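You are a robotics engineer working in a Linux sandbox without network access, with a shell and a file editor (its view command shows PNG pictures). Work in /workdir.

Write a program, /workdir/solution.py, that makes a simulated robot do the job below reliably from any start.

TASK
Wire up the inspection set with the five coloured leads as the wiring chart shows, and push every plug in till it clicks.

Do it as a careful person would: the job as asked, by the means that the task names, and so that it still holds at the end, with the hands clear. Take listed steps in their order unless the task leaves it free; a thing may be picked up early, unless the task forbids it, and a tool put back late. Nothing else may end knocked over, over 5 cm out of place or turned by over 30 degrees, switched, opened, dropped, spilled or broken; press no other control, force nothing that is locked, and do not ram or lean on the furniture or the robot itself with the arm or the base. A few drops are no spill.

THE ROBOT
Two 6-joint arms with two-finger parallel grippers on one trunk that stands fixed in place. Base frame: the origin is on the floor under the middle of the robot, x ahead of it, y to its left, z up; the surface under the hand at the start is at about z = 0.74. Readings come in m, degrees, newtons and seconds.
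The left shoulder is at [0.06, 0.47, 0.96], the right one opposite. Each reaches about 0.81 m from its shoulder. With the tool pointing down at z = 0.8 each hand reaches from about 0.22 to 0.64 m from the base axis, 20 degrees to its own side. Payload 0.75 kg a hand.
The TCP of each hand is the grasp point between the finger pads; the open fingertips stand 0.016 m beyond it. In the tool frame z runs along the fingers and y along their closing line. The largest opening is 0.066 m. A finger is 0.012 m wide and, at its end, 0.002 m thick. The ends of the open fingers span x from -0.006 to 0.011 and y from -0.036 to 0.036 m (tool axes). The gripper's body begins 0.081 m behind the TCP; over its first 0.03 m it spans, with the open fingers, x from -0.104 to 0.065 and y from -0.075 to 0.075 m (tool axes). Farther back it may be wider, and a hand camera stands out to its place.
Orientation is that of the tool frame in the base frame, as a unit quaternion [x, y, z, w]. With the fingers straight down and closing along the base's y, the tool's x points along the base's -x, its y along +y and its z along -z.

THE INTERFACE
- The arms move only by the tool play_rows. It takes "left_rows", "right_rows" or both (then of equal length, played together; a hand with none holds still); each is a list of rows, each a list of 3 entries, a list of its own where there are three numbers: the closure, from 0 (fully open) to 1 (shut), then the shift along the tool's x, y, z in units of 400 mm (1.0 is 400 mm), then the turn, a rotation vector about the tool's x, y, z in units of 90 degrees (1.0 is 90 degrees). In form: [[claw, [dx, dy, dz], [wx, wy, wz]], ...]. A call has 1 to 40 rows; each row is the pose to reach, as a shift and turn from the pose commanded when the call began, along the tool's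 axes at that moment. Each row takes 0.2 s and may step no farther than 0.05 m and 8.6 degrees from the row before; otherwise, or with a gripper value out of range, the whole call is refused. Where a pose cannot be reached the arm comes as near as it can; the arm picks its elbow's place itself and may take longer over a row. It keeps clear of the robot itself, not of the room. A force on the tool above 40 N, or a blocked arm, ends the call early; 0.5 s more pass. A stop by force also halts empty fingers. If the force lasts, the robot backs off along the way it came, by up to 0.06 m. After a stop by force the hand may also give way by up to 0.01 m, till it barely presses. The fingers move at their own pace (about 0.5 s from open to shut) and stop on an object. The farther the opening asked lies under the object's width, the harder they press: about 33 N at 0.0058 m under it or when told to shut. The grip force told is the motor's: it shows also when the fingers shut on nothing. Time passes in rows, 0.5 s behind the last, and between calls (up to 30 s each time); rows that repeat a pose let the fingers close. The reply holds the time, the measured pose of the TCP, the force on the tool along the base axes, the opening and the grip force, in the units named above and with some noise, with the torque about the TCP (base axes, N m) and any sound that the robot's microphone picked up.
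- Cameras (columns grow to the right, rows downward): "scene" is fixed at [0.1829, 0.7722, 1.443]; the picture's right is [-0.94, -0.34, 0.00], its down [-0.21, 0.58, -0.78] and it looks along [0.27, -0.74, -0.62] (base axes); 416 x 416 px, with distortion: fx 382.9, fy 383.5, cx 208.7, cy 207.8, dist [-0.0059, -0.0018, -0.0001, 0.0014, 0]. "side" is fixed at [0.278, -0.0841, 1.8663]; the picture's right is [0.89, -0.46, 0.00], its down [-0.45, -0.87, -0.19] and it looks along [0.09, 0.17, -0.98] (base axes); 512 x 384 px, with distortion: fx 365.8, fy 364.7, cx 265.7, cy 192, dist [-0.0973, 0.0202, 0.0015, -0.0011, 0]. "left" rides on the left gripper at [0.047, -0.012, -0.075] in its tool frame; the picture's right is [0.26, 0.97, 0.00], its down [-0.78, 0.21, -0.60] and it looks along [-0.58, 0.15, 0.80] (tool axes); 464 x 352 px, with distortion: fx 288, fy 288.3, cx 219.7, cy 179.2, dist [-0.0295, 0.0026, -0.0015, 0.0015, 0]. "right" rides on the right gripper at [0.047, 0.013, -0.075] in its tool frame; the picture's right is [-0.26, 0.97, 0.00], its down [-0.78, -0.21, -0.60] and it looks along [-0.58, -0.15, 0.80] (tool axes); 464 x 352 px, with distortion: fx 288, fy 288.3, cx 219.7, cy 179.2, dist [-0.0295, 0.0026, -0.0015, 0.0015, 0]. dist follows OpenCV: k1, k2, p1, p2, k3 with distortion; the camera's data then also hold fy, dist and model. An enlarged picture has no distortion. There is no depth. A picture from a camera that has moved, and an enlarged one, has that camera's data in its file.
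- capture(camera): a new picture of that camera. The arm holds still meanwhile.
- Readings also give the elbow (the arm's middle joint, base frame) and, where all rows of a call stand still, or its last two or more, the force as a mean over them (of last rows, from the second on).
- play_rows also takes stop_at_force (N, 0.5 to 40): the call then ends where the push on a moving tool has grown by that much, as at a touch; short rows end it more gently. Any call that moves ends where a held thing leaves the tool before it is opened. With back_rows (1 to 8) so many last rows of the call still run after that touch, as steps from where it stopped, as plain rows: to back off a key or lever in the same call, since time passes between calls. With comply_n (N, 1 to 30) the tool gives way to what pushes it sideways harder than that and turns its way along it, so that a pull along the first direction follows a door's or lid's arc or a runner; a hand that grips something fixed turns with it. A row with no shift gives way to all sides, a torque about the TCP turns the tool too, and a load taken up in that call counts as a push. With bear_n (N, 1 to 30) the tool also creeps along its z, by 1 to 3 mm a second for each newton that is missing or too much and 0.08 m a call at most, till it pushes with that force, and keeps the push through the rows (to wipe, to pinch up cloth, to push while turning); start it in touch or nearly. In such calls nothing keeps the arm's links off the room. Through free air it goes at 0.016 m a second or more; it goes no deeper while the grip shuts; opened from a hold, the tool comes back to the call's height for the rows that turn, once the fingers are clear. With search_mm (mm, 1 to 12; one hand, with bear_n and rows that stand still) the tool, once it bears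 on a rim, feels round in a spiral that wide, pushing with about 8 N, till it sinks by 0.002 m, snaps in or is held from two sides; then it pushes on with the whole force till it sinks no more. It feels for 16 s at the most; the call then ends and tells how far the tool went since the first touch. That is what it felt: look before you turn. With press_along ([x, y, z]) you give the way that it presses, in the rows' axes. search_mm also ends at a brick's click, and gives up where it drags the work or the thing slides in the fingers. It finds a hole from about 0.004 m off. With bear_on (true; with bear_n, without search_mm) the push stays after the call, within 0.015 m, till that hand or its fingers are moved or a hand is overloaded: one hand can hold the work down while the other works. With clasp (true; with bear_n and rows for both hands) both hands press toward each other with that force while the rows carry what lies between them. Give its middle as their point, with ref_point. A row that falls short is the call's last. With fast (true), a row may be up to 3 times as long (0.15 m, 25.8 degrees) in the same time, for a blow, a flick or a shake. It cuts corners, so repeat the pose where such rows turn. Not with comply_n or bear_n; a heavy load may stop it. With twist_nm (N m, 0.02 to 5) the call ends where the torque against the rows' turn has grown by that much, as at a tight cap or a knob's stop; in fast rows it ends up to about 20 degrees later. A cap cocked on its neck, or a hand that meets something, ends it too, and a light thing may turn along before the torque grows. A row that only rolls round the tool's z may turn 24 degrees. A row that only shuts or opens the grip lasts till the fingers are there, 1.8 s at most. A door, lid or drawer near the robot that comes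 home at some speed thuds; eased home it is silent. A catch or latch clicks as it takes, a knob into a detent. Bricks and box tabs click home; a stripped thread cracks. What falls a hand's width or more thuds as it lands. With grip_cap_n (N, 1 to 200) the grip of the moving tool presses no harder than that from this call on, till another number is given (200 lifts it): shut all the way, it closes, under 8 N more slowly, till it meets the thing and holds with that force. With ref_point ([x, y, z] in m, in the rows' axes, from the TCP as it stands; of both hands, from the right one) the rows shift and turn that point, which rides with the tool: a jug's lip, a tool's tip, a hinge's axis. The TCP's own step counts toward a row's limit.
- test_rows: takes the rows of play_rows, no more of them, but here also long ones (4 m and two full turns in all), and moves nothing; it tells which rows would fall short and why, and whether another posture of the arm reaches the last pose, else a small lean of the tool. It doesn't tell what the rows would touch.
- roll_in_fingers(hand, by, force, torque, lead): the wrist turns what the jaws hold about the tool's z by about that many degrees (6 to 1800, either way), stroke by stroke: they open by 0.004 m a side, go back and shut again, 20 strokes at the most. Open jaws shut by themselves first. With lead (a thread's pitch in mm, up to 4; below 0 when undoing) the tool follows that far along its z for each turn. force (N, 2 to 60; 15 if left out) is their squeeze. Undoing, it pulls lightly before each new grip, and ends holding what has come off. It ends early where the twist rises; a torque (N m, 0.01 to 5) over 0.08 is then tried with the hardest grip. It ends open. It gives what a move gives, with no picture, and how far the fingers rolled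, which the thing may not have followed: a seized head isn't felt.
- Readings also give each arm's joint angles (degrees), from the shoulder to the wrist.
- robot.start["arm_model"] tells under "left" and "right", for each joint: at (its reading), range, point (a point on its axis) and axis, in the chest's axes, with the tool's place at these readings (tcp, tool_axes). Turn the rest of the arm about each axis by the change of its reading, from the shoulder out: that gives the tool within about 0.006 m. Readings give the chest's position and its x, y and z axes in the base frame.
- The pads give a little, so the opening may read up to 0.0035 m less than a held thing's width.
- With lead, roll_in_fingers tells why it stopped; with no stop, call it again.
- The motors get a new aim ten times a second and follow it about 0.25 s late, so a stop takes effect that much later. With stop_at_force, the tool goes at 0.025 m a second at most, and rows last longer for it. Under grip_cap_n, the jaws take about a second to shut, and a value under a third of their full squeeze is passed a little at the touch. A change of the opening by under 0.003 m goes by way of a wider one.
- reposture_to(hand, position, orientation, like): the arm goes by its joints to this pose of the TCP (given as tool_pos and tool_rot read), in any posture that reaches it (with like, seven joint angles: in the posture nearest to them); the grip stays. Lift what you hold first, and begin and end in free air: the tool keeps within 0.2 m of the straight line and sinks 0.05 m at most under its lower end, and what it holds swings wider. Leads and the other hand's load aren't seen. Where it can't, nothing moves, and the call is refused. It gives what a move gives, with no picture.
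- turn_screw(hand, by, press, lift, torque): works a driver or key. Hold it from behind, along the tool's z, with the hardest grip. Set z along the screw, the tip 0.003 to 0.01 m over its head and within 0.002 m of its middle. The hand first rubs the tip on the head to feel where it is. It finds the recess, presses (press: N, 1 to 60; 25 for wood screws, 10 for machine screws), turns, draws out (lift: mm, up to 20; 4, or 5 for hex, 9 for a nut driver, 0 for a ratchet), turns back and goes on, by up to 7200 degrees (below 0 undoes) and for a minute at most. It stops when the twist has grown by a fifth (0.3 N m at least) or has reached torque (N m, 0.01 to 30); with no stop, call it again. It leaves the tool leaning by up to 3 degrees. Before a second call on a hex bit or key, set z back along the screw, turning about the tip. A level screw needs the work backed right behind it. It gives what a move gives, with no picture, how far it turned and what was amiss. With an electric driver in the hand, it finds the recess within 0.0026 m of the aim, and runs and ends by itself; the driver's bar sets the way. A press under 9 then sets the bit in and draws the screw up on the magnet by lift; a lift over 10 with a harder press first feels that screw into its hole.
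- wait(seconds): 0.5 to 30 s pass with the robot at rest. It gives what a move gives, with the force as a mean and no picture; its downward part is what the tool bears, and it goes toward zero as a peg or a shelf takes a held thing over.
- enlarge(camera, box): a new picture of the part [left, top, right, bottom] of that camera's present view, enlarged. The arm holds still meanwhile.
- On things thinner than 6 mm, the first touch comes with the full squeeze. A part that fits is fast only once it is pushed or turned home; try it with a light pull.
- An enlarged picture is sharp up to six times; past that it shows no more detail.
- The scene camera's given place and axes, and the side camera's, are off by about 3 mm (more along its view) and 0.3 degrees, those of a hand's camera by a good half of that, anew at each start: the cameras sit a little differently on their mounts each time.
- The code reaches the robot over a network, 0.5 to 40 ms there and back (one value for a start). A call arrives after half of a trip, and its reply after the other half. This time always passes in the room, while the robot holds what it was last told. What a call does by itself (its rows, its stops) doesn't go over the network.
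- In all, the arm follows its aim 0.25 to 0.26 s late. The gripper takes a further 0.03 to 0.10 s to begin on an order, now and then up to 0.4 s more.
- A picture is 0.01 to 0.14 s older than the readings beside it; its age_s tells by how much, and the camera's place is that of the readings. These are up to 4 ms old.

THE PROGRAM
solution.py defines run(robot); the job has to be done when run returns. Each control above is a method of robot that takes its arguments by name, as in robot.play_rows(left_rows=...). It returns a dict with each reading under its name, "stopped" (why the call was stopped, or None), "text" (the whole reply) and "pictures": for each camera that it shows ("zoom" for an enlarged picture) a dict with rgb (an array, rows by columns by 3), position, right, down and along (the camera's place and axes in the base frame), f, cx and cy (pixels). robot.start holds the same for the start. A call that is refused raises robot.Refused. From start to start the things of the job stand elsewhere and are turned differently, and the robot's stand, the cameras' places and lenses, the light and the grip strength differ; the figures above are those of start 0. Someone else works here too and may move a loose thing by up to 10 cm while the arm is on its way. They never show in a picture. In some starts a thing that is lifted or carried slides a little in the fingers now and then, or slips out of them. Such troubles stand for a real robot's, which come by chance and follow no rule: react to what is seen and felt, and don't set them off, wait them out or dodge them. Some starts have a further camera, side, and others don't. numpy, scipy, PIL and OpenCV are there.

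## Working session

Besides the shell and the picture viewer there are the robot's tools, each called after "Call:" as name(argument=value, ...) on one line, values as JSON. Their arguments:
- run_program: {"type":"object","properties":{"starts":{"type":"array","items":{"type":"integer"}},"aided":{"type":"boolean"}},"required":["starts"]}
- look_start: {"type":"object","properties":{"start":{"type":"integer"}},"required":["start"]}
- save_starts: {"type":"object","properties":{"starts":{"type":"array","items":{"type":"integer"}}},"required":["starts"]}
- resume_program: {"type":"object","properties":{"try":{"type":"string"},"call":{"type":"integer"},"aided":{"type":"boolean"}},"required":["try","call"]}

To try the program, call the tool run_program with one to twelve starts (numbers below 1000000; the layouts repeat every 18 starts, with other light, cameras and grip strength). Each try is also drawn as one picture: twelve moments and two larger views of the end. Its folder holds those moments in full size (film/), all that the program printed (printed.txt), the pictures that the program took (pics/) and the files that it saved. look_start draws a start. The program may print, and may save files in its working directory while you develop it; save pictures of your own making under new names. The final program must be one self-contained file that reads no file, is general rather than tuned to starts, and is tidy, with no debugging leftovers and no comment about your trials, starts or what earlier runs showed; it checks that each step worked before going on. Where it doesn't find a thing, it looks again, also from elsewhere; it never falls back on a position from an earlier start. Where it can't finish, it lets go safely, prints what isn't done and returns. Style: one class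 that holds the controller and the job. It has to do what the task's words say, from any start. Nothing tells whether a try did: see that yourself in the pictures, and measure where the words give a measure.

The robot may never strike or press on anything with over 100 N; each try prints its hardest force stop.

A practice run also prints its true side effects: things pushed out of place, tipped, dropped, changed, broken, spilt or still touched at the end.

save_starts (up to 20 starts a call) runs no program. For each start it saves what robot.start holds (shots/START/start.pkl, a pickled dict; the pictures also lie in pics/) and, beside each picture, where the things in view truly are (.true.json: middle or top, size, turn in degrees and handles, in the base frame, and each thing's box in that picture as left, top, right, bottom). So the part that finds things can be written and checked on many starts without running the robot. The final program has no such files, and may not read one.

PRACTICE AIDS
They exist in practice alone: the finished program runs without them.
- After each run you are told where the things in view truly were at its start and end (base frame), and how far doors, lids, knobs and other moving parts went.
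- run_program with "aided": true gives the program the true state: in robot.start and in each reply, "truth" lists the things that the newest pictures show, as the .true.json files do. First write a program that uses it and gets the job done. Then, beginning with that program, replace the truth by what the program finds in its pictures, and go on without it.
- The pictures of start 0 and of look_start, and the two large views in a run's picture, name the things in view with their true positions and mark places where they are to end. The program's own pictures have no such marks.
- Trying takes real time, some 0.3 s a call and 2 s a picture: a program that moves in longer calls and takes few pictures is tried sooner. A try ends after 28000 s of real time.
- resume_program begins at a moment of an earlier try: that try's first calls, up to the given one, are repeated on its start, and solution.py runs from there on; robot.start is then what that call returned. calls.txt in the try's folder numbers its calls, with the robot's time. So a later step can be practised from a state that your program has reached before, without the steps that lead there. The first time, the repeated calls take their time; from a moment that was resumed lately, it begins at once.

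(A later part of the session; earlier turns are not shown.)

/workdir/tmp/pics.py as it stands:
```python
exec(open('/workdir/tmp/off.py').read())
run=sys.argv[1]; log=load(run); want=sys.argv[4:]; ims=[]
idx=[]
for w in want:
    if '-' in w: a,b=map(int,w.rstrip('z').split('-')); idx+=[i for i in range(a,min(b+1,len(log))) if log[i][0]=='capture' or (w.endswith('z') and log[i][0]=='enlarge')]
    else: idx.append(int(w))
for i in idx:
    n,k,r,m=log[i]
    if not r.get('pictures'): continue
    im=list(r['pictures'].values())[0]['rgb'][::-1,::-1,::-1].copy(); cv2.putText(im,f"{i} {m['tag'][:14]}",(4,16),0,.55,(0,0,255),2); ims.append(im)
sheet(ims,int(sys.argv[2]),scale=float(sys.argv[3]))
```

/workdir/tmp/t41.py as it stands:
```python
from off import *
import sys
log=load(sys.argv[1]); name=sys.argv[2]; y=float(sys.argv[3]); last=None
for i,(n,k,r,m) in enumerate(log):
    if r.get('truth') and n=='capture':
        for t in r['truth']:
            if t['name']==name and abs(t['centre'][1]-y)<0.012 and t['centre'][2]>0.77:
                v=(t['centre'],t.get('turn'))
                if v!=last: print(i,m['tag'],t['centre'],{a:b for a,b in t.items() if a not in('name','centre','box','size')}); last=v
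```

Call:
run_program(starts=[180,181,184,186,187,188,189,194,195,197], aided=true)

```text
start 180: the program ran to its end; ended at 1214 s after 638 calls; force stops 0; side effects: none; picture: runs/022_start180/film.png
truly, at the start (base frame, m): red lead middle [0.383, 0.244, 0.743]; red plug middle [0.453, 0.342, 0.747], turned -51.0 degrees; red plug middle [0.493, 0.292, 0.747], turned -51.0 degrees; white lead middle [0.362, 0.096, 0.743]; white plug middle [0.463, 0.166, 0.746], turned -71.0 degrees; white plug middle [0.484, 0.106, 0.746], turned -71.0 degrees; yellow lead middle [0.37, 0.01, 0.743]; yellow plug middle [0.482, 0.062, 0.746], turned -80.0 degrees; yellow plug middle [0.492, -0.001, 0.746], turned -80.0 degrees; green lead middle [0.316, -0.132, 0.743]; green plug middle [0.438, -0.114, 0.747], turned -97.0 degrees; green plug middle [0.43, -0.178, 0.747], turned -97.0 degrees; blue lead middle [0.227, -0.283, 0.742]; blue plug middle [0.335, -0.23, 0.746], turned -80.0 degrees; blue plug middle [0.347, -0.293, 0.746], turned -79.0 degrees
truly, at the end (base frame, m): red lead middle [0.415, 0.363, 0.762]; red plug middle [0.529, 0.415, 0.78], turned -90.0 degrees; red plug middle [0.529, 0.31, 0.78], turned -90.0 degrees; white lead middle [0.415, 0.198, 0.761]; white plug middle [0.531, 0.25, 0.78], turned -90.0 degrees; white plug middle [0.531, 0.145, 0.78], turned -90.0 degrees; yellow lead middle [0.427, -0.025, 0.761]; yellow plug middle [0.531, 0.085, 0.78], turned -90.0 degrees; yellow plug middle [0.531, -0.135, 0.78], turned -90.0 degrees; green lead middle [0.434, -0.103, 0.763]; green plug middle [0.53, 0.025, 0.78], turned -90.0 degrees; green plug middle [0.53, -0.23, 0.78], turned -90.0 degrees; blue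 lead middle [0.46, -0.193, 0.771]; blue plug middle [0.528, -0.35, 0.78], turned -90.0 degrees; blue plug middle [0.528, -0.035, 0.78], turned -89.0 degrees; screw-in filter middle [0.34, 0.71, 0.746], turned -90.0 degrees
All five leads are plugged in.
seated [0, 1, 2, 3, 4, 5, 6, 7, 8, 9]

start 181: the program ran to its end; ended at 1034 s after 569 calls; force stops 0; side effects: none; picture: runs/022_start181/film.png
truly, at the start (base frame, m): red lead middle [0.331, 0.364, 0.743]; red plug middle [0.452, 0.356, 0.747], turned -109.0 degrees; red plug middle [0.431, 0.295, 0.747], turned -109.0 degrees; white lead middle [0.315, 0.133, 0.743]; white plug middle [0.424, 0.19, 0.746], turned -78.0 degrees; white plug middle [0.437, 0.127, 0.746], turned -78.0 degrees; yellow lead middle [0.339, 0.008, 0.743]; yellow plug middle [0.446, 0.068, 0.746], turned -76.0 degrees; yellow plug middle [0.461, 0.005, 0.746], turned -76.0 degrees; green lead middle [0.283, -0.146, 0.743]; green plug middle [0.376, -0.066, 0.747], turned -65.0 degrees; green plug middle [0.404, -0.124, 0.747], turned -65.0 degrees; blue lead middle [0.299, -0.33, 0.743]; blue plug middle [0.414, -0.296, 0.746], turned -89.0 degrees; blue plug middle [0.415, -0.36, 0.746], turned -89.0 degrees
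truly, at the end (base frame, m): red lead middle [0.415, 0.363, 0.762]; red plug middle [0.529, 0.31, 0.78], turned -90.0 degrees; white lead middle [0.415, 0.196, 0.762]; white plug middle [0.531, 0.25, 0.78], turned -90.0 degrees; white plug middle [0.531, 0.145, 0.78], turned -90.0 degrees; yellow lead middle [0.427, -0.025, 0.761]; yellow plug middle [0.531, 0.085, 0.78], turned -90.0 degrees; yellow plug middle [0.531, -0.135, 0.78], turned -90.0 degrees; green lead middle [0.434, -0.102, 0.763]; green plug middle [0.53, 0.025, 0.78], turned -90.0 degrees; green plug middle [0.531, -0.23, 0.78], turned -90.0 degrees; blue lead middle [0.452, -0.192, 0.771]; blue plug middle [0.528, -0.035, 0.78], turned -90.0 degrees; blue plug middle [0.528, -0.35, 0.78], turned -90.0 degrees; screw-in filter middle [0.34, 0.71, 0.746], turned -90.0 degrees
All five leads are plugged in.
seated [0, 1, 2, 3, 4, 5, 6, 7, 8, 9]

start 184: the program ran to its end; ended at 874 s after 492 calls; force stops 0; side effects: none; picture: runs/022_start184/film.png
truly, at the start (base frame, m): red lead middle [0.379, 0.356, 0.743]; red plug middle [0.499, 0.344, 0.747], turned -111.0 degrees; red plug middle [0.476, 0.284, 0.747], turned -111.0 degrees; white lead middle [0.372, 0.219, 0.743]; white plug middle [0.49, 0.185, 0.746], turned -122.0 degrees; white plug middle [0.456, 0.13, 0.746], turned -122.0 degrees; yellow lead middle [0.331, 0.016, 0.743]; yellow plug middle [0.453, 0.002, 0.746], turned -112.0 degrees; yellow plug middle [0.429, -0.058, 0.746], turned -112.0 degrees; green lead middle [0.325, -0.154, 0.743]; green plug middle [0.436, -0.102, 0.747], turned -81.0 degrees; green plug middle [0.446, -0.165, 0.747], turned -80.0 degrees; blue lead middle [0.221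, -0.235, 0.742]; blue plug middle [0.341, -0.21, 0.746], turned -89.0 degrees; blue plug middle [0.333, -0.273, 0.746], turned -97.0 degrees
truly, at the end (base frame, m): red lead middle [0.415, 0.363, 0.762]; red plug middle [0.529, 0.415, 0.78], turned -90.0 degrees; red plug middle [0.529, 0.31, 0.78], turned -90.0 degrees; white lead middle [0.415, 0.198, 0.761]; white plug middle [0.531, 0.25, 0.78], turned -90.0 degrees; white plug middle [0.531, 0.145, 0.78], turned -90.0 degrees; yellow lead middle [0.427, -0.025, 0.76]; yellow plug middle [0.531, 0.085, 0.78], turned -90.0 degrees; yellow plug middle [0.531, -0.135, 0.78], turned -90.0 degrees; green lead middle [0.434, -0.102, 0.763]; green plug middle [0.53, 0.025, 0.78], turned -89.0 degrees; green plug middle [0.53, -0.23, 0.78], turned -90.0 degrees; blue lead middle [0.452, -0.192, 0.77]; blue plug middle [0.528, -0.035, 0.78], turned -90.0 degrees; blue plug middle [0.528, -0.35, 0.78], turned -90.0 degrees
All five leads are plugged in.
seated [0, 1, 2, 3, 4, 5, 6, 7, 8, 9]

start 186: the program ran to its end; ended at 820 s after 472 calls; force stops 0; side effects: none; picture: runs/022_start186/film.png
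truly, at the start (base frame, m): red lead middle [0.363, 0.124, 0.743]; red plug middle [0.447, 0.21, 0.747], turned -59.0 degrees; red plug middle [0.48, 0.155, 0.747], turned -59.0 degrees; white lead middle [0.312, 0.022, 0.743]; white plug middle [0.421, 0.08, 0.746], turned -77.0 degrees; white plug middle [0.435, 0.018, 0.746], turned -77.0 degrees; yellow lead middle [0.354, -0.075, 0.743]; yellow plug middle [0.474, -0.099, 0.746], turned -117.0 degrees; yellow plug middle [0.446, -0.157, 0.746], turned -116.0 degrees; green lead middle [0.363, -0.336, 0.743]; green plug middle [0.466, -0.27, 0.747], turned -73.0 degrees; green plug middle [0.485, -0.331, 0.747], turned -73.0 degrees; blue lead middle [0.325, -0.462, 0.743]; blue plug middle [0.434, -0.411, 0.746], turned -81.0 degrees; blue plug middle [0.445, -0.475, 0.746], turned -81.0 degrees
truly, at the end (base frame, m): red lead middle [0.415, 0.263, 0.762]; red plug middle [0.529, 0.315, 0.78], turned -90.0 degrees; red plug middle [0.529, 0.21, 0.781], turned -90.0 degrees; white lead middle [0.415, 0.098, 0.761]; white plug middle [0.531, 0.15, 0.78], turned -90.0 degrees; white plug middle [0.531, 0.045, 0.78], turned -90.0 degrees; yellow lead middle [0.427, -0.125, 0.76]; yellow plug middle [0.531, -0.015, 0.78], turned -90.0 degrees; yellow plug middle [0.531, -0.235, 0.78], turned -90.0 degrees; green lead middle [0.434, -0.201, 0.764]; green plug middle [0.53, -0.075, 0.78], turned -90.0 degrees; green plug middle [0.53, -0.33, 0.78], turned -90.0 degrees; blue lead middle [0.453, -0.292, 0.771]; blue plug middle [0.529, -0.135, 0.78], turned -90.0 degrees; blue plug middle [0.528, -0.45, 0.78], turned -90.0 degrees; screw-in filter middle [0.34, 0.61, 0.746], turned -90.0 degrees
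All five leads are plugged in.
seated [0, 1, 2, 3, 4, 5, 6, 7, 8, 9]

start 187: the program ran to its end; ended at 1179 s after 610 calls; force stops 0; side effects: none; picture: runs/022_start187/film.png
truly, at the start (base frame, m): red lead middle [0.319, 0.366, 0.743]; red plug middle [0.438, 0.389, 0.747], turned -94.0 degrees; red plug middle [0.433, 0.326, 0.747], turned -94.0 degrees; white lead middle [0.378, 0.226, 0.743]; white plug middle [0.5, 0.243, 0.746], turned -97.0 degrees; white plug middle [0.492, 0.18, 0.746], turned -97.0 degrees; yellow lead middle [0.372, -0.007, 0.743]; yellow plug middle [0.492, 0.02, 0.746], turned -92.0 degrees; yellow plug middle [0.489, -0.044, 0.746], turned -92.0 degrees; green lead middle [0.265, -0.084, 0.743]; green plug middle [0.385, -0.064, 0.747], turned -96.0 degrees; green plug middle [0.379, -0.127, 0.747], turned -96.0 degrees; blue lead middle [0.254, -0.34, 0.743]; blue plug middle [0.326, -0.243, 0.746], turned -52.0 degrees; blue plug middle [0.365, -0.294, 0.746], turned -52.0 degrees
truly, at the end (base frame, m): red lead middle [0.415, 0.361, 0.763]; red plug middle [0.529, 0.415, 0.781], turned -90.0 degrees; red plug middle [0.528, 0.31, 0.78], turned -89.0 degrees; white lead middle [0.415, 0.198, 0.761]; white plug middle [0.531, 0.25, 0.78], turned -90.0 degrees; white plug middle [0.531, 0.145, 0.78], turned -90.0 degrees; yellow lead middle [0.427, -0.025, 0.76]; yellow plug middle [0.531, 0.085, 0.78], turned -89.0 degrees; yellow plug middle [0.531, -0.135, 0.78], turned -90.0 degrees; green lead middle [0.434, -0.101, 0.763]; green plug middle [0.531, 0.025, 0.78], turned -90.0 degrees; green plug middle [0.53, -0.23, 0.78], turned -90.0 degrees; blue lead middle [0.452, -0.191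, 0.77]; blue plug middle [0.528, -0.035, 0.78], turned -90.0 degrees; blue plug middle [0.528, -0.349, 0.78], turned -92.0 degrees; screw-in filter middle [0.34, 0.71, 0.746], turned -90.0 degrees
All five leads are plugged in.
seated [0, 1, 2, 3, 4, 5, 6, 7, 8, 9]

start 188: the program ran to its end; ended at 1112 s after 593 calls; force stops 0; side effects: none; picture: runs/022_start188/film.png
truly, at the start (base frame, m): red lead middle [0.212, 0.344, 0.741]; red plug middle [0.33, 0.369, 0.747], turned -93.0 degrees; red plug middle [0.326, 0.305, 0.747], turned -93.0 degrees; white lead middle [0.289, 0.2, 0.743]; white plug middle [0.411, 0.215, 0.746], turned -94.0 degrees; white plug middle [0.403, 0.169, 0.746], turned -92.0 degrees; yellow lead middle [0.352, 0.106, 0.743]; yellow plug middle [0.476, 0.108, 0.746], turned -102.0 degrees; yellow plug middle [0.459, 0.046, 0.746], turned -104.0 degrees; green lead middle [0.356, 0.001, 0.743]; green plug middle [0.472, -0.039, 0.747], turned -124.0 degrees; green plug middle [0.436, -0.092, 0.747], turned -124.0 degrees; blue lead middle [0.318, -0.238, 0.743]; blue plug middle [0.437, -0.217, 0.746], turned -95.0 degrees; blue plug middle [0.431, -0.281, 0.746], turned -95.0 degrees
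truly, at the end (base frame, m): red lead middle [0.415, 0.361, 0.762]; red plug middle [0.529, 0.415, 0.78], turned -90.0 degrees; red plug middle [0.529, 0.31, 0.78], turned -90.0 degrees; white lead middle [0.415, 0.197, 0.761]; white plug middle [0.531, 0.25, 0.78], turned -90.0 degrees; white plug middle [0.531, 0.145, 0.78], turned -90.0 degrees; yellow lead middle [0.427, -0.026, 0.76]; yellow plug middle [0.531, 0.085, 0.78], turned -90.0 degrees; yellow plug middle [0.531, -0.135, 0.78], turned -90.0 degrees; green lead middle [0.433, -0.102, 0.764]; green plug middle [0.531, 0.025, 0.78], turned -90.0 degrees; green plug middle [0.53, -0.23, 0.78], turned -90.0 degrees; blue lead middle [0.453, -0.192, 0.769]; blue plug middle [0.528, -0.035, 0.78], turned -90.0 degrees; blue plug middle [0.528, -0.35, 0.78], turned -90.0 degrees; screw-in filter middle [0.34, 0.71, 0.746], turned -90.0 degrees
All five leads are plugged in.
seated [0, 1, 2, 3, 4, 5, 6, 7, 8, 9]

start 189: the program ran to its end; ended at 854 s after 503 calls; force stops 0; side effects: none; picture: runs/022_start189/film.png
truly, at the start (base frame, m): red lead middle [0.313, 0.452, 0.743]; red plug middle [0.429, 0.422, 0.747], turned -120.0 degrees; red plug middle [0.397, 0.366, 0.747], turned -120.0 degrees; white lead middle [0.391, 0.25, 0.743]; white plug middle [0.508, 0.284, 0.746], turned -89.0 degrees; white plug middle [0.51, 0.22, 0.746], turned -89.0 degrees; yellow lead middle [0.329, -0.035, 0.743]; yellow plug middle [0.437, 0.024, 0.746], turned -76.0 degrees; yellow plug middle [0.452, -0.039, 0.746], turned -76.0 degrees; green lead middle [0.355, -0.14, 0.743]; green plug middle [0.477, -0.132, 0.747], turned -102.0 degrees; green plug middle [0.464, -0.195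, 0.747], turned -102.0 degrees; blue lead middle [0.378, -0.3, 0.743]; blue plug middle [0.498, -0.316, 0.746], turned -113.0 degrees; blue plug middle [0.472, -0.375, 0.746], turned -113.0 degrees
truly, at the end (base frame, m): red lead middle [0.415, 0.363, 0.762]; red plug middle [0.529, 0.415, 0.78], turned -90.0 degrees; red plug middle [0.529, 0.31, 0.78], turned -90.0 degrees; white lead middle [0.415, 0.197, 0.761]; white plug middle [0.531, 0.25, 0.78], turned -90.0 degrees; white plug middle [0.531, 0.145, 0.78], turned -90.0 degrees; yellow lead middle [0.427, -0.025, 0.76]; yellow plug middle [0.531, 0.085, 0.78], turned -90.0 degrees; yellow plug middle [0.531, -0.135, 0.78], turned -90.0 degrees; green lead middle [0.434, -0.102, 0.763]; green plug middle [0.531, 0.025, 0.78], turned -90.0 degrees; green plug middle [0.53, -0.23, 0.78], turned -91.0 degrees; blue lead middle [0.452, -0.192, 0.771]; blue plug middle [0.528, -0.035, 0.78], turned -90.0 degrees; blue plug middle [0.528, -0.35, 0.78], turned -90.0 degrees
All five leads are plugged in.
seated [0, 1, 2, 3, 4, 5, 6, 7, 8, 9]

start 194: the program ran to its end; ended at 1092 s after 566 calls; force stops 0; side effects: none; picture: runs/022_start194/film.png
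truly, at the start (base frame, m): red lead middle [0.259, 0.393, 0.743]; red plug middle [0.335, 0.487, 0.747], turned -54.0 degrees; red plug middle [0.373, 0.435, 0.747], turned -54.0 degrees; white lead middle [0.297, 0.247, 0.743]; white plug middle [0.393, 0.324, 0.746], turned -66.0 degrees; white plug middle [0.418, 0.266, 0.746], turned -66.0 degrees; yellow lead middle [0.356, 0.039, 0.743]; yellow plug middle [0.447, 0.121, 0.746], turned -63.0 degrees; yellow plug middle [0.476, 0.064, 0.746], turned -63.0 degrees; green lead middle [0.354, -0.088, 0.743]; green plug middle [0.467, -0.041, 0.747], turned -83.0 degrees; green plug middle [0.475, -0.105, 0.747], turned -83.0 degrees; blue lead middle [0.261, -0.227, 0.743]; blue plug middle [0.37, -0.176, 0.746], turned -80.0 degrees; blue plug middle [0.38, -0.239, 0.746], turned -80.0 degrees
truly, at the end (base frame, m): red lead middle [0.415, 0.462, 0.761]; red plug middle [0.529, 0.515, 0.78], turned -90.0 degrees; red plug middle [0.529, 0.41, 0.78], turned -90.0 degrees; white lead middle [0.415, 0.297, 0.761]; white plug middle [0.531, 0.35, 0.78], turned -90.0 degrees; white plug middle [0.531, 0.245, 0.78], turned -90.0 degrees; yellow lead middle [0.427, 0.075, 0.761]; yellow plug middle [0.531, 0.185, 0.78], turned -90.0 degrees; yellow plug middle [0.531, -0.035, 0.78], turned -90.0 degrees; green lead middle [0.433, -0.001, 0.763]; green plug middle [0.53, 0.125, 0.78], turned -90.0 degrees; green plug middle [0.53, -0.13, 0.78], turned -91.0 degrees; blue lead middle [0.452, -0.092, 0.771]; blue plug middle [0.528, 0.065, 0.78], turned -90.0 degrees; blue plug middle [0.528, -0.249, 0.781], turned -91.0 degrees
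All five leads are plugged in.
seated [0, 1, 2, 3, 4, 5, 6, 7, 8, 9]

start 195: the program ran to its end; ended at 1469 s after 772 calls; force stops 0; side effects: none; picture: runs/022_start195/film.png
truly, at the start (base frame, m): red lead middle [0.267, 0.329, 0.743]; red plug middle [0.386, 0.35, 0.747], turned -95.0 degrees; red plug middle [0.38, 0.287, 0.747], turned -95.0 degrees; white lead middle [0.296, 0.177, 0.743]; white plug middle [0.419, 0.181, 0.746], turned -104.0 degrees; white plug middle [0.404, 0.119, 0.746], turned -104.0 degrees; yellow lead middle [0.311, 0.075, 0.743]; yellow plug middle [0.434, 0.069, 0.746], turned -108.0 degrees; yellow plug middle [0.414, 0.008, 0.746], turned -108.0 degrees; green lead middle [0.344, -0.119, 0.743]; green plug middle [0.464, -0.098, 0.747], turned -95.0 degrees; green plug middle [0.458, -0.162, 0.747], turned -95.0 degrees; blue lead middle [0.345, -0.285, 0.743]; blue plug middle [0.46, -0.25, 0.746], turned -88.0 degrees; blue plug middle [0.462, -0.314, 0.746], turned -88.0 degrees
truly, at the end (base frame, m): red lead middle [0.415, 0.362, 0.763]; red plug middle [0.529, 0.415, 0.781], turned -90.0 degrees; red plug middle [0.529, 0.31, 0.78], turned -90.0 degrees; white lead middle [0.415, 0.198, 0.761]; white plug middle [0.531, 0.25, 0.78], turned -90.0 degrees; white plug middle [0.531, 0.145, 0.78], turned -90.0 degrees; yellow lead middle [0.427, -0.024, 0.76]; yellow plug middle [0.531, 0.085, 0.78], turned -90.0 degrees; yellow plug middle [0.531, -0.135, 0.78], turned -90.0 degrees; green lead middle [0.433, -0.102, 0.764]; green plug middle [0.53, 0.025, 0.78], turned -90.0 degrees; green plug middle [0.53, -0.23, 0.78], turned -90.0 degrees; blue lead middle [0.453, -0.192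, 0.768]; blue plug middle [0.529, -0.035, 0.78], turned -90.0 degrees; blue plug middle [0.528, -0.35, 0.78], turned -91.0 degrees; screw-in filter middle [0.34, 0.71, 0.746], turned -90.0 degrees
All five leads are plugged in.
seated [0, 1, 2, 3, 4, 5, 6, 7, 8, 9]

start 197: the program ran to its end; ended at 888 s after 505 calls; force stops 0; side effects: none; picture: runs/022_start197/film.png
truly, at the start (base frame, m): red lead middle [0.324, 0.206, 0.743]; red plug middle [0.427, 0.268, 0.747], turned -75.0 degrees; red plug middle [0.444, 0.206, 0.747], turned -75.0 degrees; white lead middle [0.354, 0.079, 0.743]; white plug middle [0.467, 0.126, 0.746], turned -82.0 degrees; white plug middle [0.475, 0.063, 0.746], turned -82.0 degrees; yellow lead middle [0.313, -0.039, 0.743]; yellow plug middle [0.432, -0.007, 0.746], turned -90.0 degrees; yellow plug middle [0.432, -0.071, 0.746], turned -90.0 degrees; green lead middle [0.388, -0.284, 0.743]; green plug middle [0.511, -0.282, 0.747], turned -104.0 degrees; green plug middle [0.495, -0.344, 0.747], turned -104.0 degrees; blue lead middle [0.291, -0.414, 0.743]; blue plug middle [0.407, -0.381, 0.746], turned -90.0 degrees; blue plug middle [0.407, -0.445, 0.746], turned -89.0 degrees
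truly, at the end (base frame, m): red lead middle [0.415, 0.261, 0.762]; red plug middle [0.529, 0.315, 0.78], turned -90.0 degrees; red plug middle [0.529, 0.21, 0.78], turned -90.0 degrees; white lead middle [0.415, 0.098, 0.761]; white plug middle [0.531, 0.15, 0.78], turned -90.0 degrees; white plug middle [0.531, 0.045, 0.78], turned -90.0 degrees; yellow lead middle [0.427, -0.125, 0.76]; yellow plug middle [0.531, -0.015, 0.78], turned -90.0 degrees; yellow plug middle [0.531, -0.235, 0.78], turned -90.0 degrees; green lead middle [0.434, -0.201, 0.763]; green plug middle [0.531, -0.075, 0.78], turned -90.0 degrees; green plug middle [0.53, -0.33, 0.78], turned -90.0 degrees; blue lead middle [0.452, -0.292, 0.771]; blue plug middle [0.528, -0.135, 0.78], turned -90.0 degrees; blue plug middle [0.528, -0.45, 0.78], turned -91.0 degrees; screw-in filter middle [0.34, 0.61, 0.746], turned -90.0 degrees
All five leads are plugged in.
seated [0, 1, 2, 3, 4, 5, 6, 7, 8, 9]
```

```bash
cd /workdir; for s in 180 181 184 186 187 188 189 194 195 197; do echo "== $s"; python3 tmp/sum.py 022_start$s | grep -vE '^[0-9]+ k. see. @\S+ snap[0-9]+ gap\S+ =>T' | cut -c1-200; done; cd tmp; python3 t41.py 022_start181 "red plug" 0.415 | tail -2; df -h /workdir | tail -1
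```

```text
== 180
311 k5 seeR @r(447,-106,34) cov305 dragT =>T
333 k5 seeR @r(403,-165,45) rest(451,-60,-52) =>T
394 k6 seeR =>F
402 k6 seeR @r(349,-231,11) cov290 dragT =>T
423 k6 seeR @r(324,-197,14) rest(411,-300,-52) STOP437carry STOP439carry STOP441carry CARRY =>T
463 k9 seeR seeR @r(417,-304,-50) cov107 dragT =>T
495 k9 seeR @r(364,-295,-57) cov3 snap13 gap0.2 =>T
533 k6 seeR seeR NOSIGHT dragT =>T
  gap0.1 gap0.2 gap-0.1 gap-0.2 gap0.8 gap0.2 gap-0.5 gap-0.8 gap-0.4 gap0.2 seated [0, 1, 2, 3, 4, 5, 6, 7, 8, 9]
== 181
247 k7 seeL @l(478,-5,-19) rest(415,-20,0) =>T
305 k5 seeR @r(377,-67,25) cov190 dragT =>T
331 k5 seeR @r(351,-99,26) rest(375,-20,-26) =>T
352 k5 seeL @l(390,-15,-1) cov3 snap15 gap0.0 =>T
390 k8 seeR @r(405,-124,-55) PUSH_HOME [ 1.95 -2.18 -2.5 ] snap11 gap-0.4 =>T
  gap0.4 gap0.8 gap-0.6 gap-0.1 gap0.4 gap0.1 gap-0.7 gap-0.6 gap-0.5 gap0.2 seated [0, 1, 2, 3, 4, 5, 6, 7, 8, 9]
== 184
  gap-0.8 gap-0.3 gap-0.0 gap-0.2 gap-0.3 gap-0.3 gap-0.5 gap-0.2 gap-0.2 gap0.1 seated [0, 1, 2, 3, 4, 5, 6, 7, 8, 9]
== 186
  gap0.6 gap0.4 gap-0.0 gap0.2 gap-1.2 gap-0.6 gap-0.3 gap-0.3 gap-0.1 gap0.4 seated [0, 1, 2, 3, 4, 5, 6, 7, 8, 9]
== 187
270 k5 seeL @l(381,-60,-5) cov334 dragT =>T
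296 k5 seeL @l(340,-55,1) cov38 seeL dragT =>T
320 k5 seeR @r(338,-101,-4) cov23 rest(350,80,52) =>T
421 k6 seeR @r(325,-240,39) rest(430,-320,-52) STOP436carry STOP438carry STOP440carry CARRY =>T
461 k9 seeR @r(439,-321,-51) cov32 dragT =>T
  gap-0.2 gap0.5 gap-0.4 gap-0.2 gap0.2 gap-0.0 gap0.1 gap-0.4 gap-0.4 gap0.4 seated [0, 1, 2, 3, 4, 5, 6, 7, 8, 9]
== 188
115 k7 seeL @l(462,50,-14) rest(336,-120,-52) =>T
275 k8 seeR @r(455,-101,-33) cov245 dragT =>T
305 k8 seeR @r(383,-78,-67) cov14 snap14 gap-0.4 =>T
339 k4 seeL seeL seeL =>F
  gap-0.2 gap0.2 gap-0.2 gap-0.3 gap0.3 gap-0.0 gap-0.3 gap-0.5 gap-0.5 gap0.2 seated [0, 1, 2, 3, 4, 5, 6, 7, 8, 9]
== 189
124 k4 seeL @l(436,24,14) FAR135 FAR139 snap13 gap0.4 =>T
  gap0.2 gap0.3 gap-0.3 gap-0.5 gap-0.3 gap-0.2 gap-0.5 gap-0.2 gap-0.3 gap0.4 seated [0, 1, 2, 3, 4, 5, 6, 7, 8, 9]
== 194
241 k5 seeR @r(462,-44,7) rest(407,20,0) =>T
309 k7 seeL @l(478,63,-19) rest(367,-100,-52) =>T
412 k6 seeR @r(367,-177,10) rest(328,100,52) =>T
  gap0.5 gap0.6 gap-0.7 gap-0.5 gap0.3 gap-0.0 gap0.2 gap-0.9 gap-1.0 gap0.1 seated [0, 1, 2, 3, 4, 5, 6, 7, 8, 9]
== 195
118 k5 seeR @r(472,-95,-6) rest(381,-40,-26) =>T
149 k5 seeR @r(394,-36,26) rest(421,-60,-52) =>T
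266 k7 FAR267 seeL FAR273 @l(442,-18,-42) FAR276 GRIP 0.0258 FAR282 =>F
  FAR284
363 k7 seeL @l(442,-18,-42) rest(322,-120,-52) =>T
473 k8 seeR @r(436,-134,-51) cov143 dragT =>T
511 k2 seeL @l(425,184,-14) m0.45 snap15 gap-0.2 =>T
  gap0.3 gap0.5 gap-0.1 gap-0.4 gap0.5 gap-0.2 gap-0.4 gap-0.4 gapNone gapNone gapNone check_socket8F gap0.3 inspect->F
  gap0.6 gap0.5 gap0.0 gap-0.3 gap0.4 gap-0.0 gap-0.4 FAR753 gap-0.3 gap-0.8 gap0.3 seated [0, 1, 2, 3, 4, 5, 6, 7, 8, 9]
== 197
279 k5 seeR @r(505,-287,-15) dragT =>T
  gap0.2 gap0.7 gap-0.5 gap-0.2 gap-0.9 gap-0.8 gap-0.5 gap-0.4 gap-0.2 gap0.3 seated [0, 1, 2, 3, 4, 5, 6, 7, 8, 9]
69 watch [0.511, 0.415, 0.78] {'yaw': -90.0, 'tilt': 89, 'foot_top_z': [0.772, 0.788]}
83 gap_at [0.529, 0.415, 0.78] {'yaw': -90.0, 'tilt': 89, 'foot_top_z': [0.773, 0.788]}
/dev/vda        252G  9.5G   72G  12% /
```

```bash
cd /workdir; awk '/^wire 266/,/^=wire 266/' runs/022_start195/dev.txt | cut -c1-190 | sed 's/  */ /g' | head -40; grep -n -B8 "^wire 266" runs/022_start195/dev.txt | cut -c1-170| sed 's/  */ /g'; grep -A8 "^=wire 266" runs/022_start195/dev.txt | cut -c1-170| sed 's/  */ /g'; echo; grep -B6 -A10 "STOP 437" runs/022_start180/dev.txt | cut -c1-220| sed 's/  */ /g'; grep -B4 -A8 "STOP 436" runs/022_start187/dev.txt | cut -c1-220| sed 's/  */ /g'
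```

```text
wire 266 7
 mv 266 r wire err [1.3 0.5 3.9] F [3.5, 1.5, 1.0] q [ 22. -18. 123. -5. 70. 26.]
!far 267 l wire err [ 0.9 1. -14.9] F [-4.6, 8.8, -2.2] q [59. 48. 42. -5. 88. 58.]
 note_plugs 268-269 l -> n w(424,186,-14) w(409,123,-14) y(441,-16,-42) g(437,-134,-47)
 mv 271 l wire err [ -0.3 4.1 -13.8] F [2.0, -2.7, -1.9] q [53. 37. 80. -4. 42. 16.]
!far 273 l wire err [ -1.1 4.6 -14.7] F [0.4, -0.7, 2.2] q [53. 41. 81. -5. 38. 17.]
 sight_plug 274-274 l yellow (441,-16,-42) 0.0150 -> [n (442,-18,-42)] 
 cover 274 0
!far 276 l wire err [ -1.3 5. -15.5] F [-4.7, 4.9, 1.3] q [52. 50. 71. -5. 39. 15.]
 sight_plug 277-277 l yellow (442,-18,-42) 0.0060 -> [n (442,-18,-42)] 
 mv 279 l close_on err [-1.9 1.1 -2.8] F [-12.2, 14.7, 16.8] q [52. 53. 67. -4. 39. 14.]
 close_on 278-279 l (442,-18,-42) (-2,0,180) 0.0130 -> False 0.0258
!far 282 l let_go err [ -1.7 4.1 -16.5] F [4.3, -5.5, -2.5] q [52. 47. 74. -4. 40. 14.]
 let_go 280-282 l -> None 
=wire 266-282 -> False 
221- push_home 251-256 r 9 [0. 0.] -> True [10.2 0.41 -0.52]
222- mv 259 r let_go err [-1. -0.3 -1.7] F [4.1, 2.0, -2.1] q [ 18. 26. 100. -12. 42. 28.]
223- let_go 257-259 r -> None 
224- gap_at 260-261 r 9 -> [0.0004 (536,-347,0)] 
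225-=wire 226-261 -> True 
226- mv 262 r err [-0.3 -0.1 -0. ] F [5.1, 1.0, -2.5] q [ 19. 21. 105. -12. 42. 29.]
227- mv 263 r err [ 0.5 -0.3 -0.3] F [-4.9, -2.8, -1.2] q [28. 29. 71. 1. 91. 31.]
228- note_plugs 264-265 r -> n b(470,-247,17)
229:wire 266 7
=wire 266-282 -> False 
!far 284 l err [ 0. 3.8 -15.8] F [-0.1, 0.4, -2.6] q [52. 42. 72. -4. 48. 13.]
 mv 286 l err [ -0.5 3.1 -14.2] F [-0.3, 1.0, -1.8] q [52. 42. 71. -4. 50. 13.]
 mv 288 l err [ 0.6 0.4 -13.8] F [-5.0, 9.0, -1.8] q [59. 48. 42. -5. 89. 58.]
 note_plugs 289-290 l -> n w(424,186,-14) w(409,123,-14) y(441,-16,-42) g(437,-134,-49)
wire 291 1
 mv 291 l wire err [1.6 1.2 1.4] F [3.4, -2.9, -1.7] q [25. 12. 97. 8. 82. 23.]
 note_plugs 292-293 l -> n r(394,356,-6) r(388,290,-5) w(409,122,-14)
 mv 294 l wire err [ 0.9 -0.5 -0.2] F [0.5, 0.3, 1.5] q [ 32. 7. 125. -3. 42. 31.]

 watch 433-434 r -> True m0.72 grip [ 0.6 -0.3 13.1] tilt 15.9 w0.0162
 resting_place 435-434 r 6 -> (411,-300,-52) 
 mv 435 r carry err [ 0.3 1.5 -0.3] F [-2.2, -1.9, 0.2] q [ 35. 21. 111. -23. 49. 100.]
 carry 435-435 r (411,-300,-52) -> True 
 mv 436 r carry err [ 0.5 -0.3 0.8] F [0.1, 0.7, 2.3] q [ 34. 23. 112. -24. 46. 102.]
 carry 436-436 r (411,-300,-52) -> True 
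!STOP 437 carry stopped in row 7 (right hand): the force on the tool changed by as much as was asked; the commanded pose now l [0.5, 0.4, 5.9]
 mv 437 r carry err [ 3.1 -0. 11.2] F [0.5, 0.4, 5.9] q [ 34. 28. 113. -27. 40. 106.]
!STOP 439 carry stopped in row 5 (right hand): the force on the tool changed by as much as was asked; the commanded pose now l [-1.0, -0.3, 3.1]
 mv 439 r carry err [ 3.8 0.3 11.4] F [-1.0, -0.3, 3.1] q [ 34. 28. 113. -27. 40. 105.]
!STOP 441 carry stopped in row 5 (right hand): the force on the tool changed by as much as was asked; the commanded pose now l [-0.9, -1.1, 3.9]
 mv 441 r carry err [ 3.7 -0.2 11.5] F [-0.9, -1.1, 3.9] q [ 34. 28. 113. -27. 40. 106.]
 carry 437-441 r (411,-300,-52) -> False 
 mv 445 r let_go err [-0.2 -1. -1.3] F [0.3, -0.3, -3.0] q [ 36. 22. 111. -22. 48. 102.]
 let_go 442-445 r -> None 
 put_down 436-445 r (411,-300,-52) -> None 
=wire 423-445 -> True 
 mv 434 r carry err [-1.2 0.3 -0.6] F [-5.1, -1.6, 0.2] q [ 25. 20. 111. -9. 48. 91.]
 carry 434-434 r (430,-320,-52) -> True 
 mv 435 r carry err [ 0.1 -0.2 -1. ] F [0.3, 0.6, 1.6] q [ 25. 23. 111. -10. 45. 93.]
 carry 435-435 r (430,-320,-52) -> True 
!STOP 436 carry stopped in row 8 (right hand): the force on the tool changed by as much as was asked; the commanded pose now l [-0.8, -0.3, 6.6]
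 mv 436 r carry err [3.4 1.1 9.8] F [-0.8, -0.3, 6.6] q [ 25. 28. 112. -13. 39. 95.]
!STOP 438 carry stopped in row 7 (right hand): the force on the tool changed by as much as was asked; the commanded pose now l [0.3, -0.5, 7.4]
 mv 438 r carry err [5.5 2.1 9.8] F [0.3, -0.5, 7.4] q [ 25. 28. 112. -13. 38. 96.]
!STOP 440 carry stopped in row 7 (right hand): the force on the tool changed by as much as was asked; the commanded pose now l [0.3, 1.0, 7.2]
 mv 440 r carry err [6.6 2.5 9.9] F [0.3, 1.0, 7.2] q [ 25. 28. 112. -13. 38. 95.]
 carry 436-440 r (430,-320,-52) -> False 
 mv 444 r let_go err [0.6 0.1 0.2] F [1.1, -0.8, -2.7] q [ 27. 22. 111. -11. 45. 94.]
 let_go 441-444 r -> None 
```

```bash
cd /workdir; for d in runs/01[4-6]_start* runs/02*_start*; do grep -A2 '^!far' $d/dev.txt | grep -E 'far| mv ' | head -4 | sed "s|^|${d:5} |" | cut -c1-130 | sed 's/  */ /g'; done | head -70
```

```text
014_start3 !far 153 r pull_clear err [29.6 63.2 4.2] F [-3.3, -6.4, 1.2] q [61. 50. 72. 4. 34. -6.]
014_start3 mv 157 r let_go err [ -2. -3.2 -13.1] F [2.8, 5.1, -2.9] q [61. 43. 79. 4. 35. -6.]
016_start16 !far 457 r pull_clear err [ 67.5 -17.4 -1.9] F [-1.4, -2.0, -0.1] q [ 41. 50. 73. 22. 39. -54.]
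016_start16 mv 461 r let_go err [-2. -1.3 -7.7] F [3.5, 3.8, -2.4] q [ 40. 44. 78. 22. 42. -54.]
016_start16 !far 466 l wire err [ -0.8 1. -17.4] F [-5.5, 6.8, -1.5] q [50. 48. 40. 0. 94. 49.]
020_start21 !far 74 l wire err [ -1.6 4.6 -14.5] F [-0.3, 0.4, -3.0] q [ 58. 58. 50. -30. 71. 92.]
020_start21 mv 78 l carry err [ -1.7 2.3 -11.3] F [3.5, -4.4, -2.4] q [ 48. 44. 75. -31. 46. 70.]
020_start30 !far 509 r wire err [ -0.6 -3.4 -15.1] F [0.5, 1.0, -3.1] q [ 67. 55. 57. -34. 68. 88.]
020_start30 mv 513 r carry err [ -2.9 -0.9 -10.2] F [3.7, 4.5, -2.4] q [ 46. 38. 88. -38. 40. 68.]
021_start227 !far 135 r wire err [ -3. -5.3 -13.9] F [0.9, 2.0, -2.4] q [ 63. 47. 77. -47. 58. 104.]
021_start227 mv 139 r carry err [-0.6 0.8 -0.7] F [-4.4, -6.2, 1.2] q [ 56. 52. 60. -42. 51. 80.]
021_start344 !far 192 r carry err [ -2.6 -3.6 -14.4] F [4.6, 6.6, -2.1] q [ 54. 49. 67. -38. 48. 76.]
021_start455 !far 107 l wire err [ -1.5 3.6 -14.9] F [-1.2, 1.1, -3.5] q [ 54. 52. 61. -32. 59. 77.]
021_start455 mv 111 l carry err [ -2.1 1.4 -12.2] F [4.2, -5.8, -2.4] q [ 49. 44. 76. -32. 45. 64.]
022_start189 !far 135 l wire err [ -1.3 4.8 -18.7] F [-0.9, 0.9, -2.3] q [ 60. 53. 62. -35. 61. 91.]
022_start189 !far 139 l carry err [ -2.5 2.4 -16.2] F [4.5, -6.5, -2.4] q [ 49. 44. 75. -33. 45. 70.]
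022_start195 !far 267 l wire err [ 0.9 1. -14.9] F [-4.6, 8.8, -2.2] q [59. 48. 42. -5. 88. 58.]
022_start195 mv 271 l wire err [ -0.3 4.1 -13.8] F [2.0, -2.7, -1.9] q [53. 37. 80. -4. 42. 16.]
022_start195 !far 273 l wire err [ -1.1 4.6 -14.7] F [0.4, -0.7, 2.2] q [53. 41. 81. -5. 38. 17.]
022_start195 !far 276 l wire err [ -1.3 5. -15.5] F [-4.7, 4.9, 1.3] q [52. 50. 71. -5. 39. 15.]
```

```bash
cd /workdir; awk '/^wire 402/,/^=wire 423/' runs/022_start180/dev.txt | grep -v " mv " | cut -c1-150 | sed 's/  */ /g' | tail -32 | head -22;  awk '/^wire 421/,/^=wire 421/' runs/022_start187/dev.txt | grep -E "note_plugs|resting"; grep -B12 "^wire 421" runs/022_start187/dev.txt | grep note_plugs;  grep -n "gap_at.*None" -B3 runs/022_start195/dev.txt | cut -c1-150 | sed 's/  */ /g'
```

```text
wire 402 6
 note_plugs 403-405 r -> n b(351,-251,22) b(347,-231,11)
 sight_plug 408-408 r blue (347,-231,11) 0.0150 -> [n (349,-231,11)] 
 cover 408 290
 sight_plug 412-412 r blue (349,-231,11) 0.0100 -> [n (349,-231,13)] 
 close_on 414-415 r (314,-237,7) (-3,0,180) 0.0045 -> True 0.0029
 let_go 417-419 r -> None 
 pull_clear 409-419 6 [n n] (349,-231,11) -> True 
=wire 402-419 -> True 
 note_plugs 422-422 r -> n b(351,-253,23) b(322,-196,14)
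wire 423 6
 note_plugs 424-424 r -> n b(352,-254,23) b(323,-197,14)
 sight_plug 427-427 r blue (323,-197,14) 0.0150 -> [n (324,-197,14)] 
 cover 427 0
 sight_plug 429-429 r blue (324,-197,14) 0.0060 -> [n (324,-197,14)] 
 close_on 430-431 r (324,-197,14) (-3,0,180) 0.0170 -> True 0.0162
 watch 433-434 r -> True m0.72 grip [ 0.6 -0.3 13.1] tilt 15.9 w0.0162
 resting_place 435-434 r 6 -> (411,-300,-52) 
 carry 435-435 r (411,-300,-52) -> True 
 carry 436-436 r (411,-300,-52) -> True 
!STOP 437 carry stopped in row 7 (right hand): the force on the tool changed by as much as was asked; the commanded pose now l [0.5, 0.4, 5.9]
!STOP 439 carry stopped in row 5 (right hand): the force on the tool changed by as much as was asked; the commanded pose now l [-1.0, -0.3, 3.1]
   note_plugs 423-423 r -> n b(324,-241,39) b(364,-291,38)
 resting_place 434-433 r 6 -> (430,-320,-52) 
594- mv 650 r check_socket err [0.9 1.3 1. ] F [4.3, 3.4, -1.7] q [ 45. 36. 81. -27. 49. 63.]
595- mv 651 r check_socket err [0.4 0.4 2.4] F [4.5, 3.2, -1.8] q [ 34. 27. 96. -26. 39. 55.]
596- mv 652 r check_socket err [ 0. -1.2 -1.3] F [0.9, 0.4, 2.0] q [ 34. 29. 97. -27. 38. 56.]
597: gap_at 653-654 r 8 -> [None None] 
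598- mv 655 r check_socket err [0.2 0.9 1. ] F [4.4, 3.0, -2.0] q [ 35. 26. 98. -27. 39. 56.]
599- mv 656 r check_socket err [0.4 0.3 1. ] F [4.5, 4.3, -0.7] q [ 37. 26. 99. -27. 39. 58.]
600: gap_at 657-658 r 8 -> [None None] 
601- mv 659 r check_socket err [-2.4 -1.5 -2.6] F [-4.0, -2.0, 1.1] q [ 33. 27. 98. -26. 38. 54.]
602: gap_at 660-661 r 8 -> [None None] 
```

```bash
cd /workdir; python3 tmp/pics.py 022_start195 3 0.8 654z 658z 661z; cp tmp/a.png tmp/b.png; python3 tmp/pics.py 022_start187 3 0.9 423 432 448 450; sed -n 602,640p runs/022_start195/dev.txt | grep -v " mv " | cut -c1-150 | head -30
```

```text
 gap_at 660-661 r 8 -> [None None] 
 check_socket 650-661 8 -> False 
 gap_at 663-664 r 9 -> [0.0003 (536,-346,-1)] 
 check_socket 662-664 9 -> True 
 inspect 609-664 -> False 
   note_plugs 667-667 r -> n 
   note_plugs 669-669 r -> n 
   note_plugs 671-671 r -> n 
   note_plugs 673-673 r -> n 
   note_plugs 675-675 r -> n 
   note_plugs 677-678 r -> n g(335,-106,-83)
wire 679 8
   note_plugs 680-680 r -> n g(334,-111,-84)
   sight_plug 683-683 r green (334,-111,-84) 0.0150 -> [n (333,-113,-85)] 
  cover 683 0
   sight_plug 685-685 r green (333,-113,-85) 0.0060 -> [n (333,-113,-85)] 
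  close_on 686-688 r (333,-113,-85) (-2,0,180) 0.0160 -> True 0.0149
   watch 690-691 r -> True m0.78 grip [ 4.7 -0.4 10.7] tilt 25.3 w0.0149
   carry 692-692 r (506,-227,-0) -> True 
   watch 693-694 r -> True m0.85 grip [ 4.8  0.4 10.9] tilt 25.1 w0.015
   watch 696-697 r -> True m0.72 grip [ 4.2 -0.  10.7] tilt 25.0 w0.0149Traceback (most recent call last):
  File "/workdir/tmp/pics.py", line 6, in <module>
    else: idx.append(int(w))
                     ~~~^^^
ValueError: invalid literal for int() with base 10: '654z'
```

View /workdir/tmp/b.png

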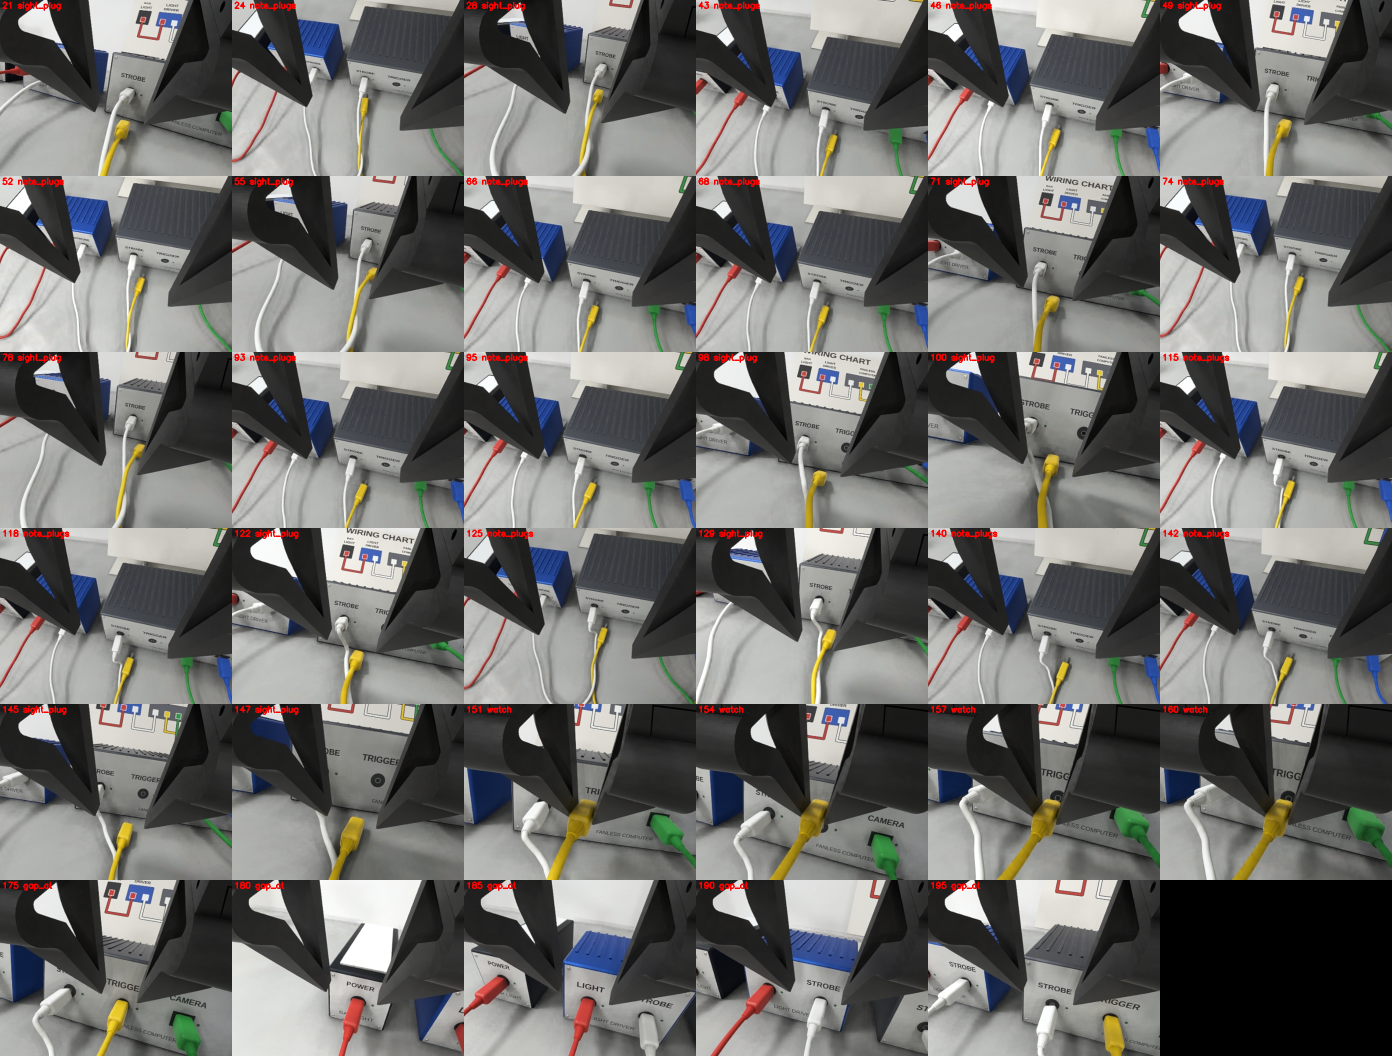

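View /workdir/tmp/a.png

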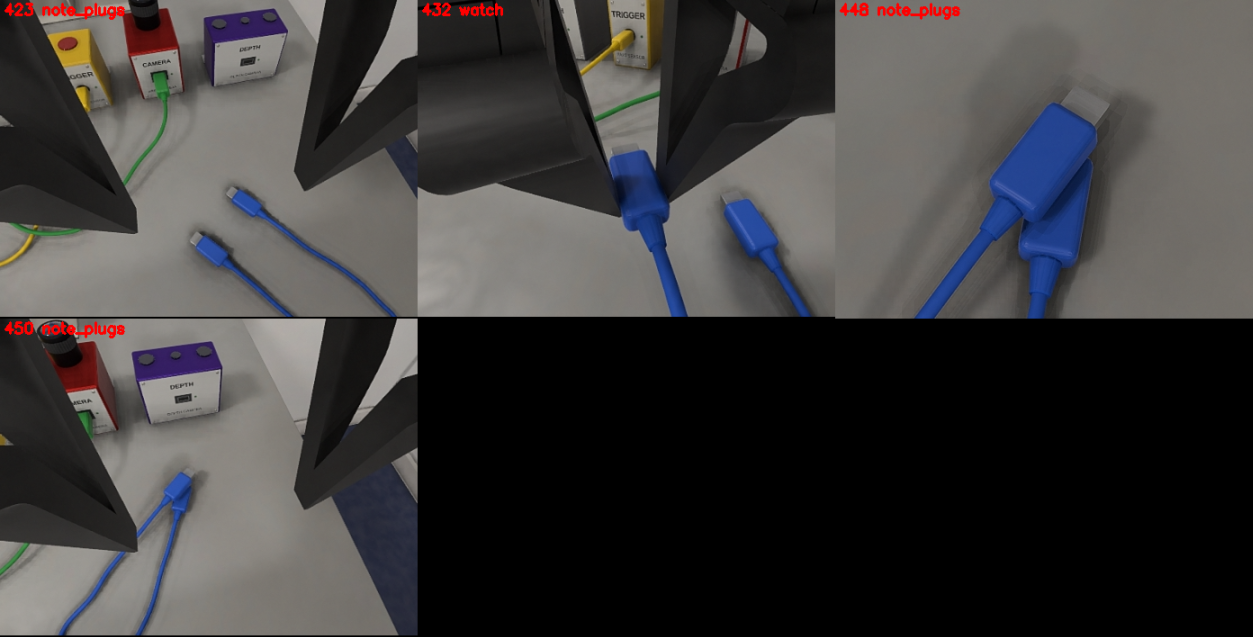

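```bash
cd /workdir; python3 tmp/sum.py 022_start195 | cut -c1-150; grep -n heard runs/022_start195/dev.txt | cut -c1-60 | tr '\n' ';'; cd tmp;  python3 t41.py 022_start195 "green plug" -0.23
```

```text
74 k4 seeL @l(441,71,-18) snap13 gap0.1 =>T
118 k5 seeR @r(472,-95,-6) rest(381,-40,-26) =>T
149 k5 seeR @r(394,-36,26) rest(421,-60,-52) =>T
179 k5 seeL @l(433,-62,-30) snap15 gap0.1 =>T
226 k9 seeR @r(470,-311,2) snap13 gap0.4 =>T
266 k7 FAR267 seeL FAR273 @l(442,-18,-42) FAR276 GRIP 0.0258 FAR282 =>F
  FAR284
291 k1 seeL @l(389,290,-5) snap14 gap0.7 =>T
330 k0 seeL @l(461,408,34) snap13 gap0.2 =>T
363 k7 seeL @l(442,-18,-42) rest(322,-120,-52) =>T
387 k7 seeR @r(324,-130,-91) snap16 gap-0.2 =>T
431 k6 seeR @r(472,-246,17) snap9 gap0.2 =>T
473 k8 seeR @r(436,-134,-51) cov143 dragT =>T
511 k2 seeL @l(425,184,-14) m0.45 snap15 gap-0.2 =>T
565 k3 seeL @l(417,118,-52) snap10 gap-0.5 =>T
  gap0.3 gap0.5 gap-0.1 gap-0.4 gap0.5 gap-0.2 gap-0.4 gap-0.4 gapNone gapNone gapNone check_socket8F gap0.3 inspect->F
679 k8 seeR @r(333,-113,-85) snap13 gap-0.5 =>T
  gap0.6 gap0.5 gap0.0 gap-0.3 gap0.4 gap-0.0 gap-0.4 FAR753 gap-0.3 gap-0.8 gap0.3 seated [0, 1, 2, 3, 4, 5, 6, 7, 8, 9]
80:  heard 107 snap [-13.4, 4.1, -2.4];180:  heard 213 snap [-15.1, 7.4, 1.5];218:  heard 255 snap [-12.6, -1.8, 1.7];274:  heard 318 snap [-14.5, 1.7, 5.4];310:  heard 356 snap [-13.0, 2.1, 5.2];381:  heard 424 snap [-16.4, -4.2, 0.5];420:  heard 466 snap [-9.0, 0.5, -7.6];488:  heard 540 snap [-14.7, 4.3, 1.7];535:  heard 592 snap [-9.8, 3.5, 1.3];651:  heard 709 snap [-13.2, -3.5, 1.7];693 watch [0.497, -0.229, 0.817] {'yaw': -91.0, 'tilt': 90, 'foot_top_z': [0.809, 0.824]}
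696 watch [0.504, -0.231, 0.78] {'yaw': -90.0, 'tilt': 90, 'foot_top_z': [0.772, 0.787]}
699 watch [0.509, -0.23, 0.78] {'yaw': -90.0, 'tilt': 90, 'foot_top_z': [0.773, 0.788]}
714 gap_at [0.53, -0.23, 0.78] {'yaw': -90.0, 'tilt': 89, 'foot_top_z': [0.772, 0.789]}
```

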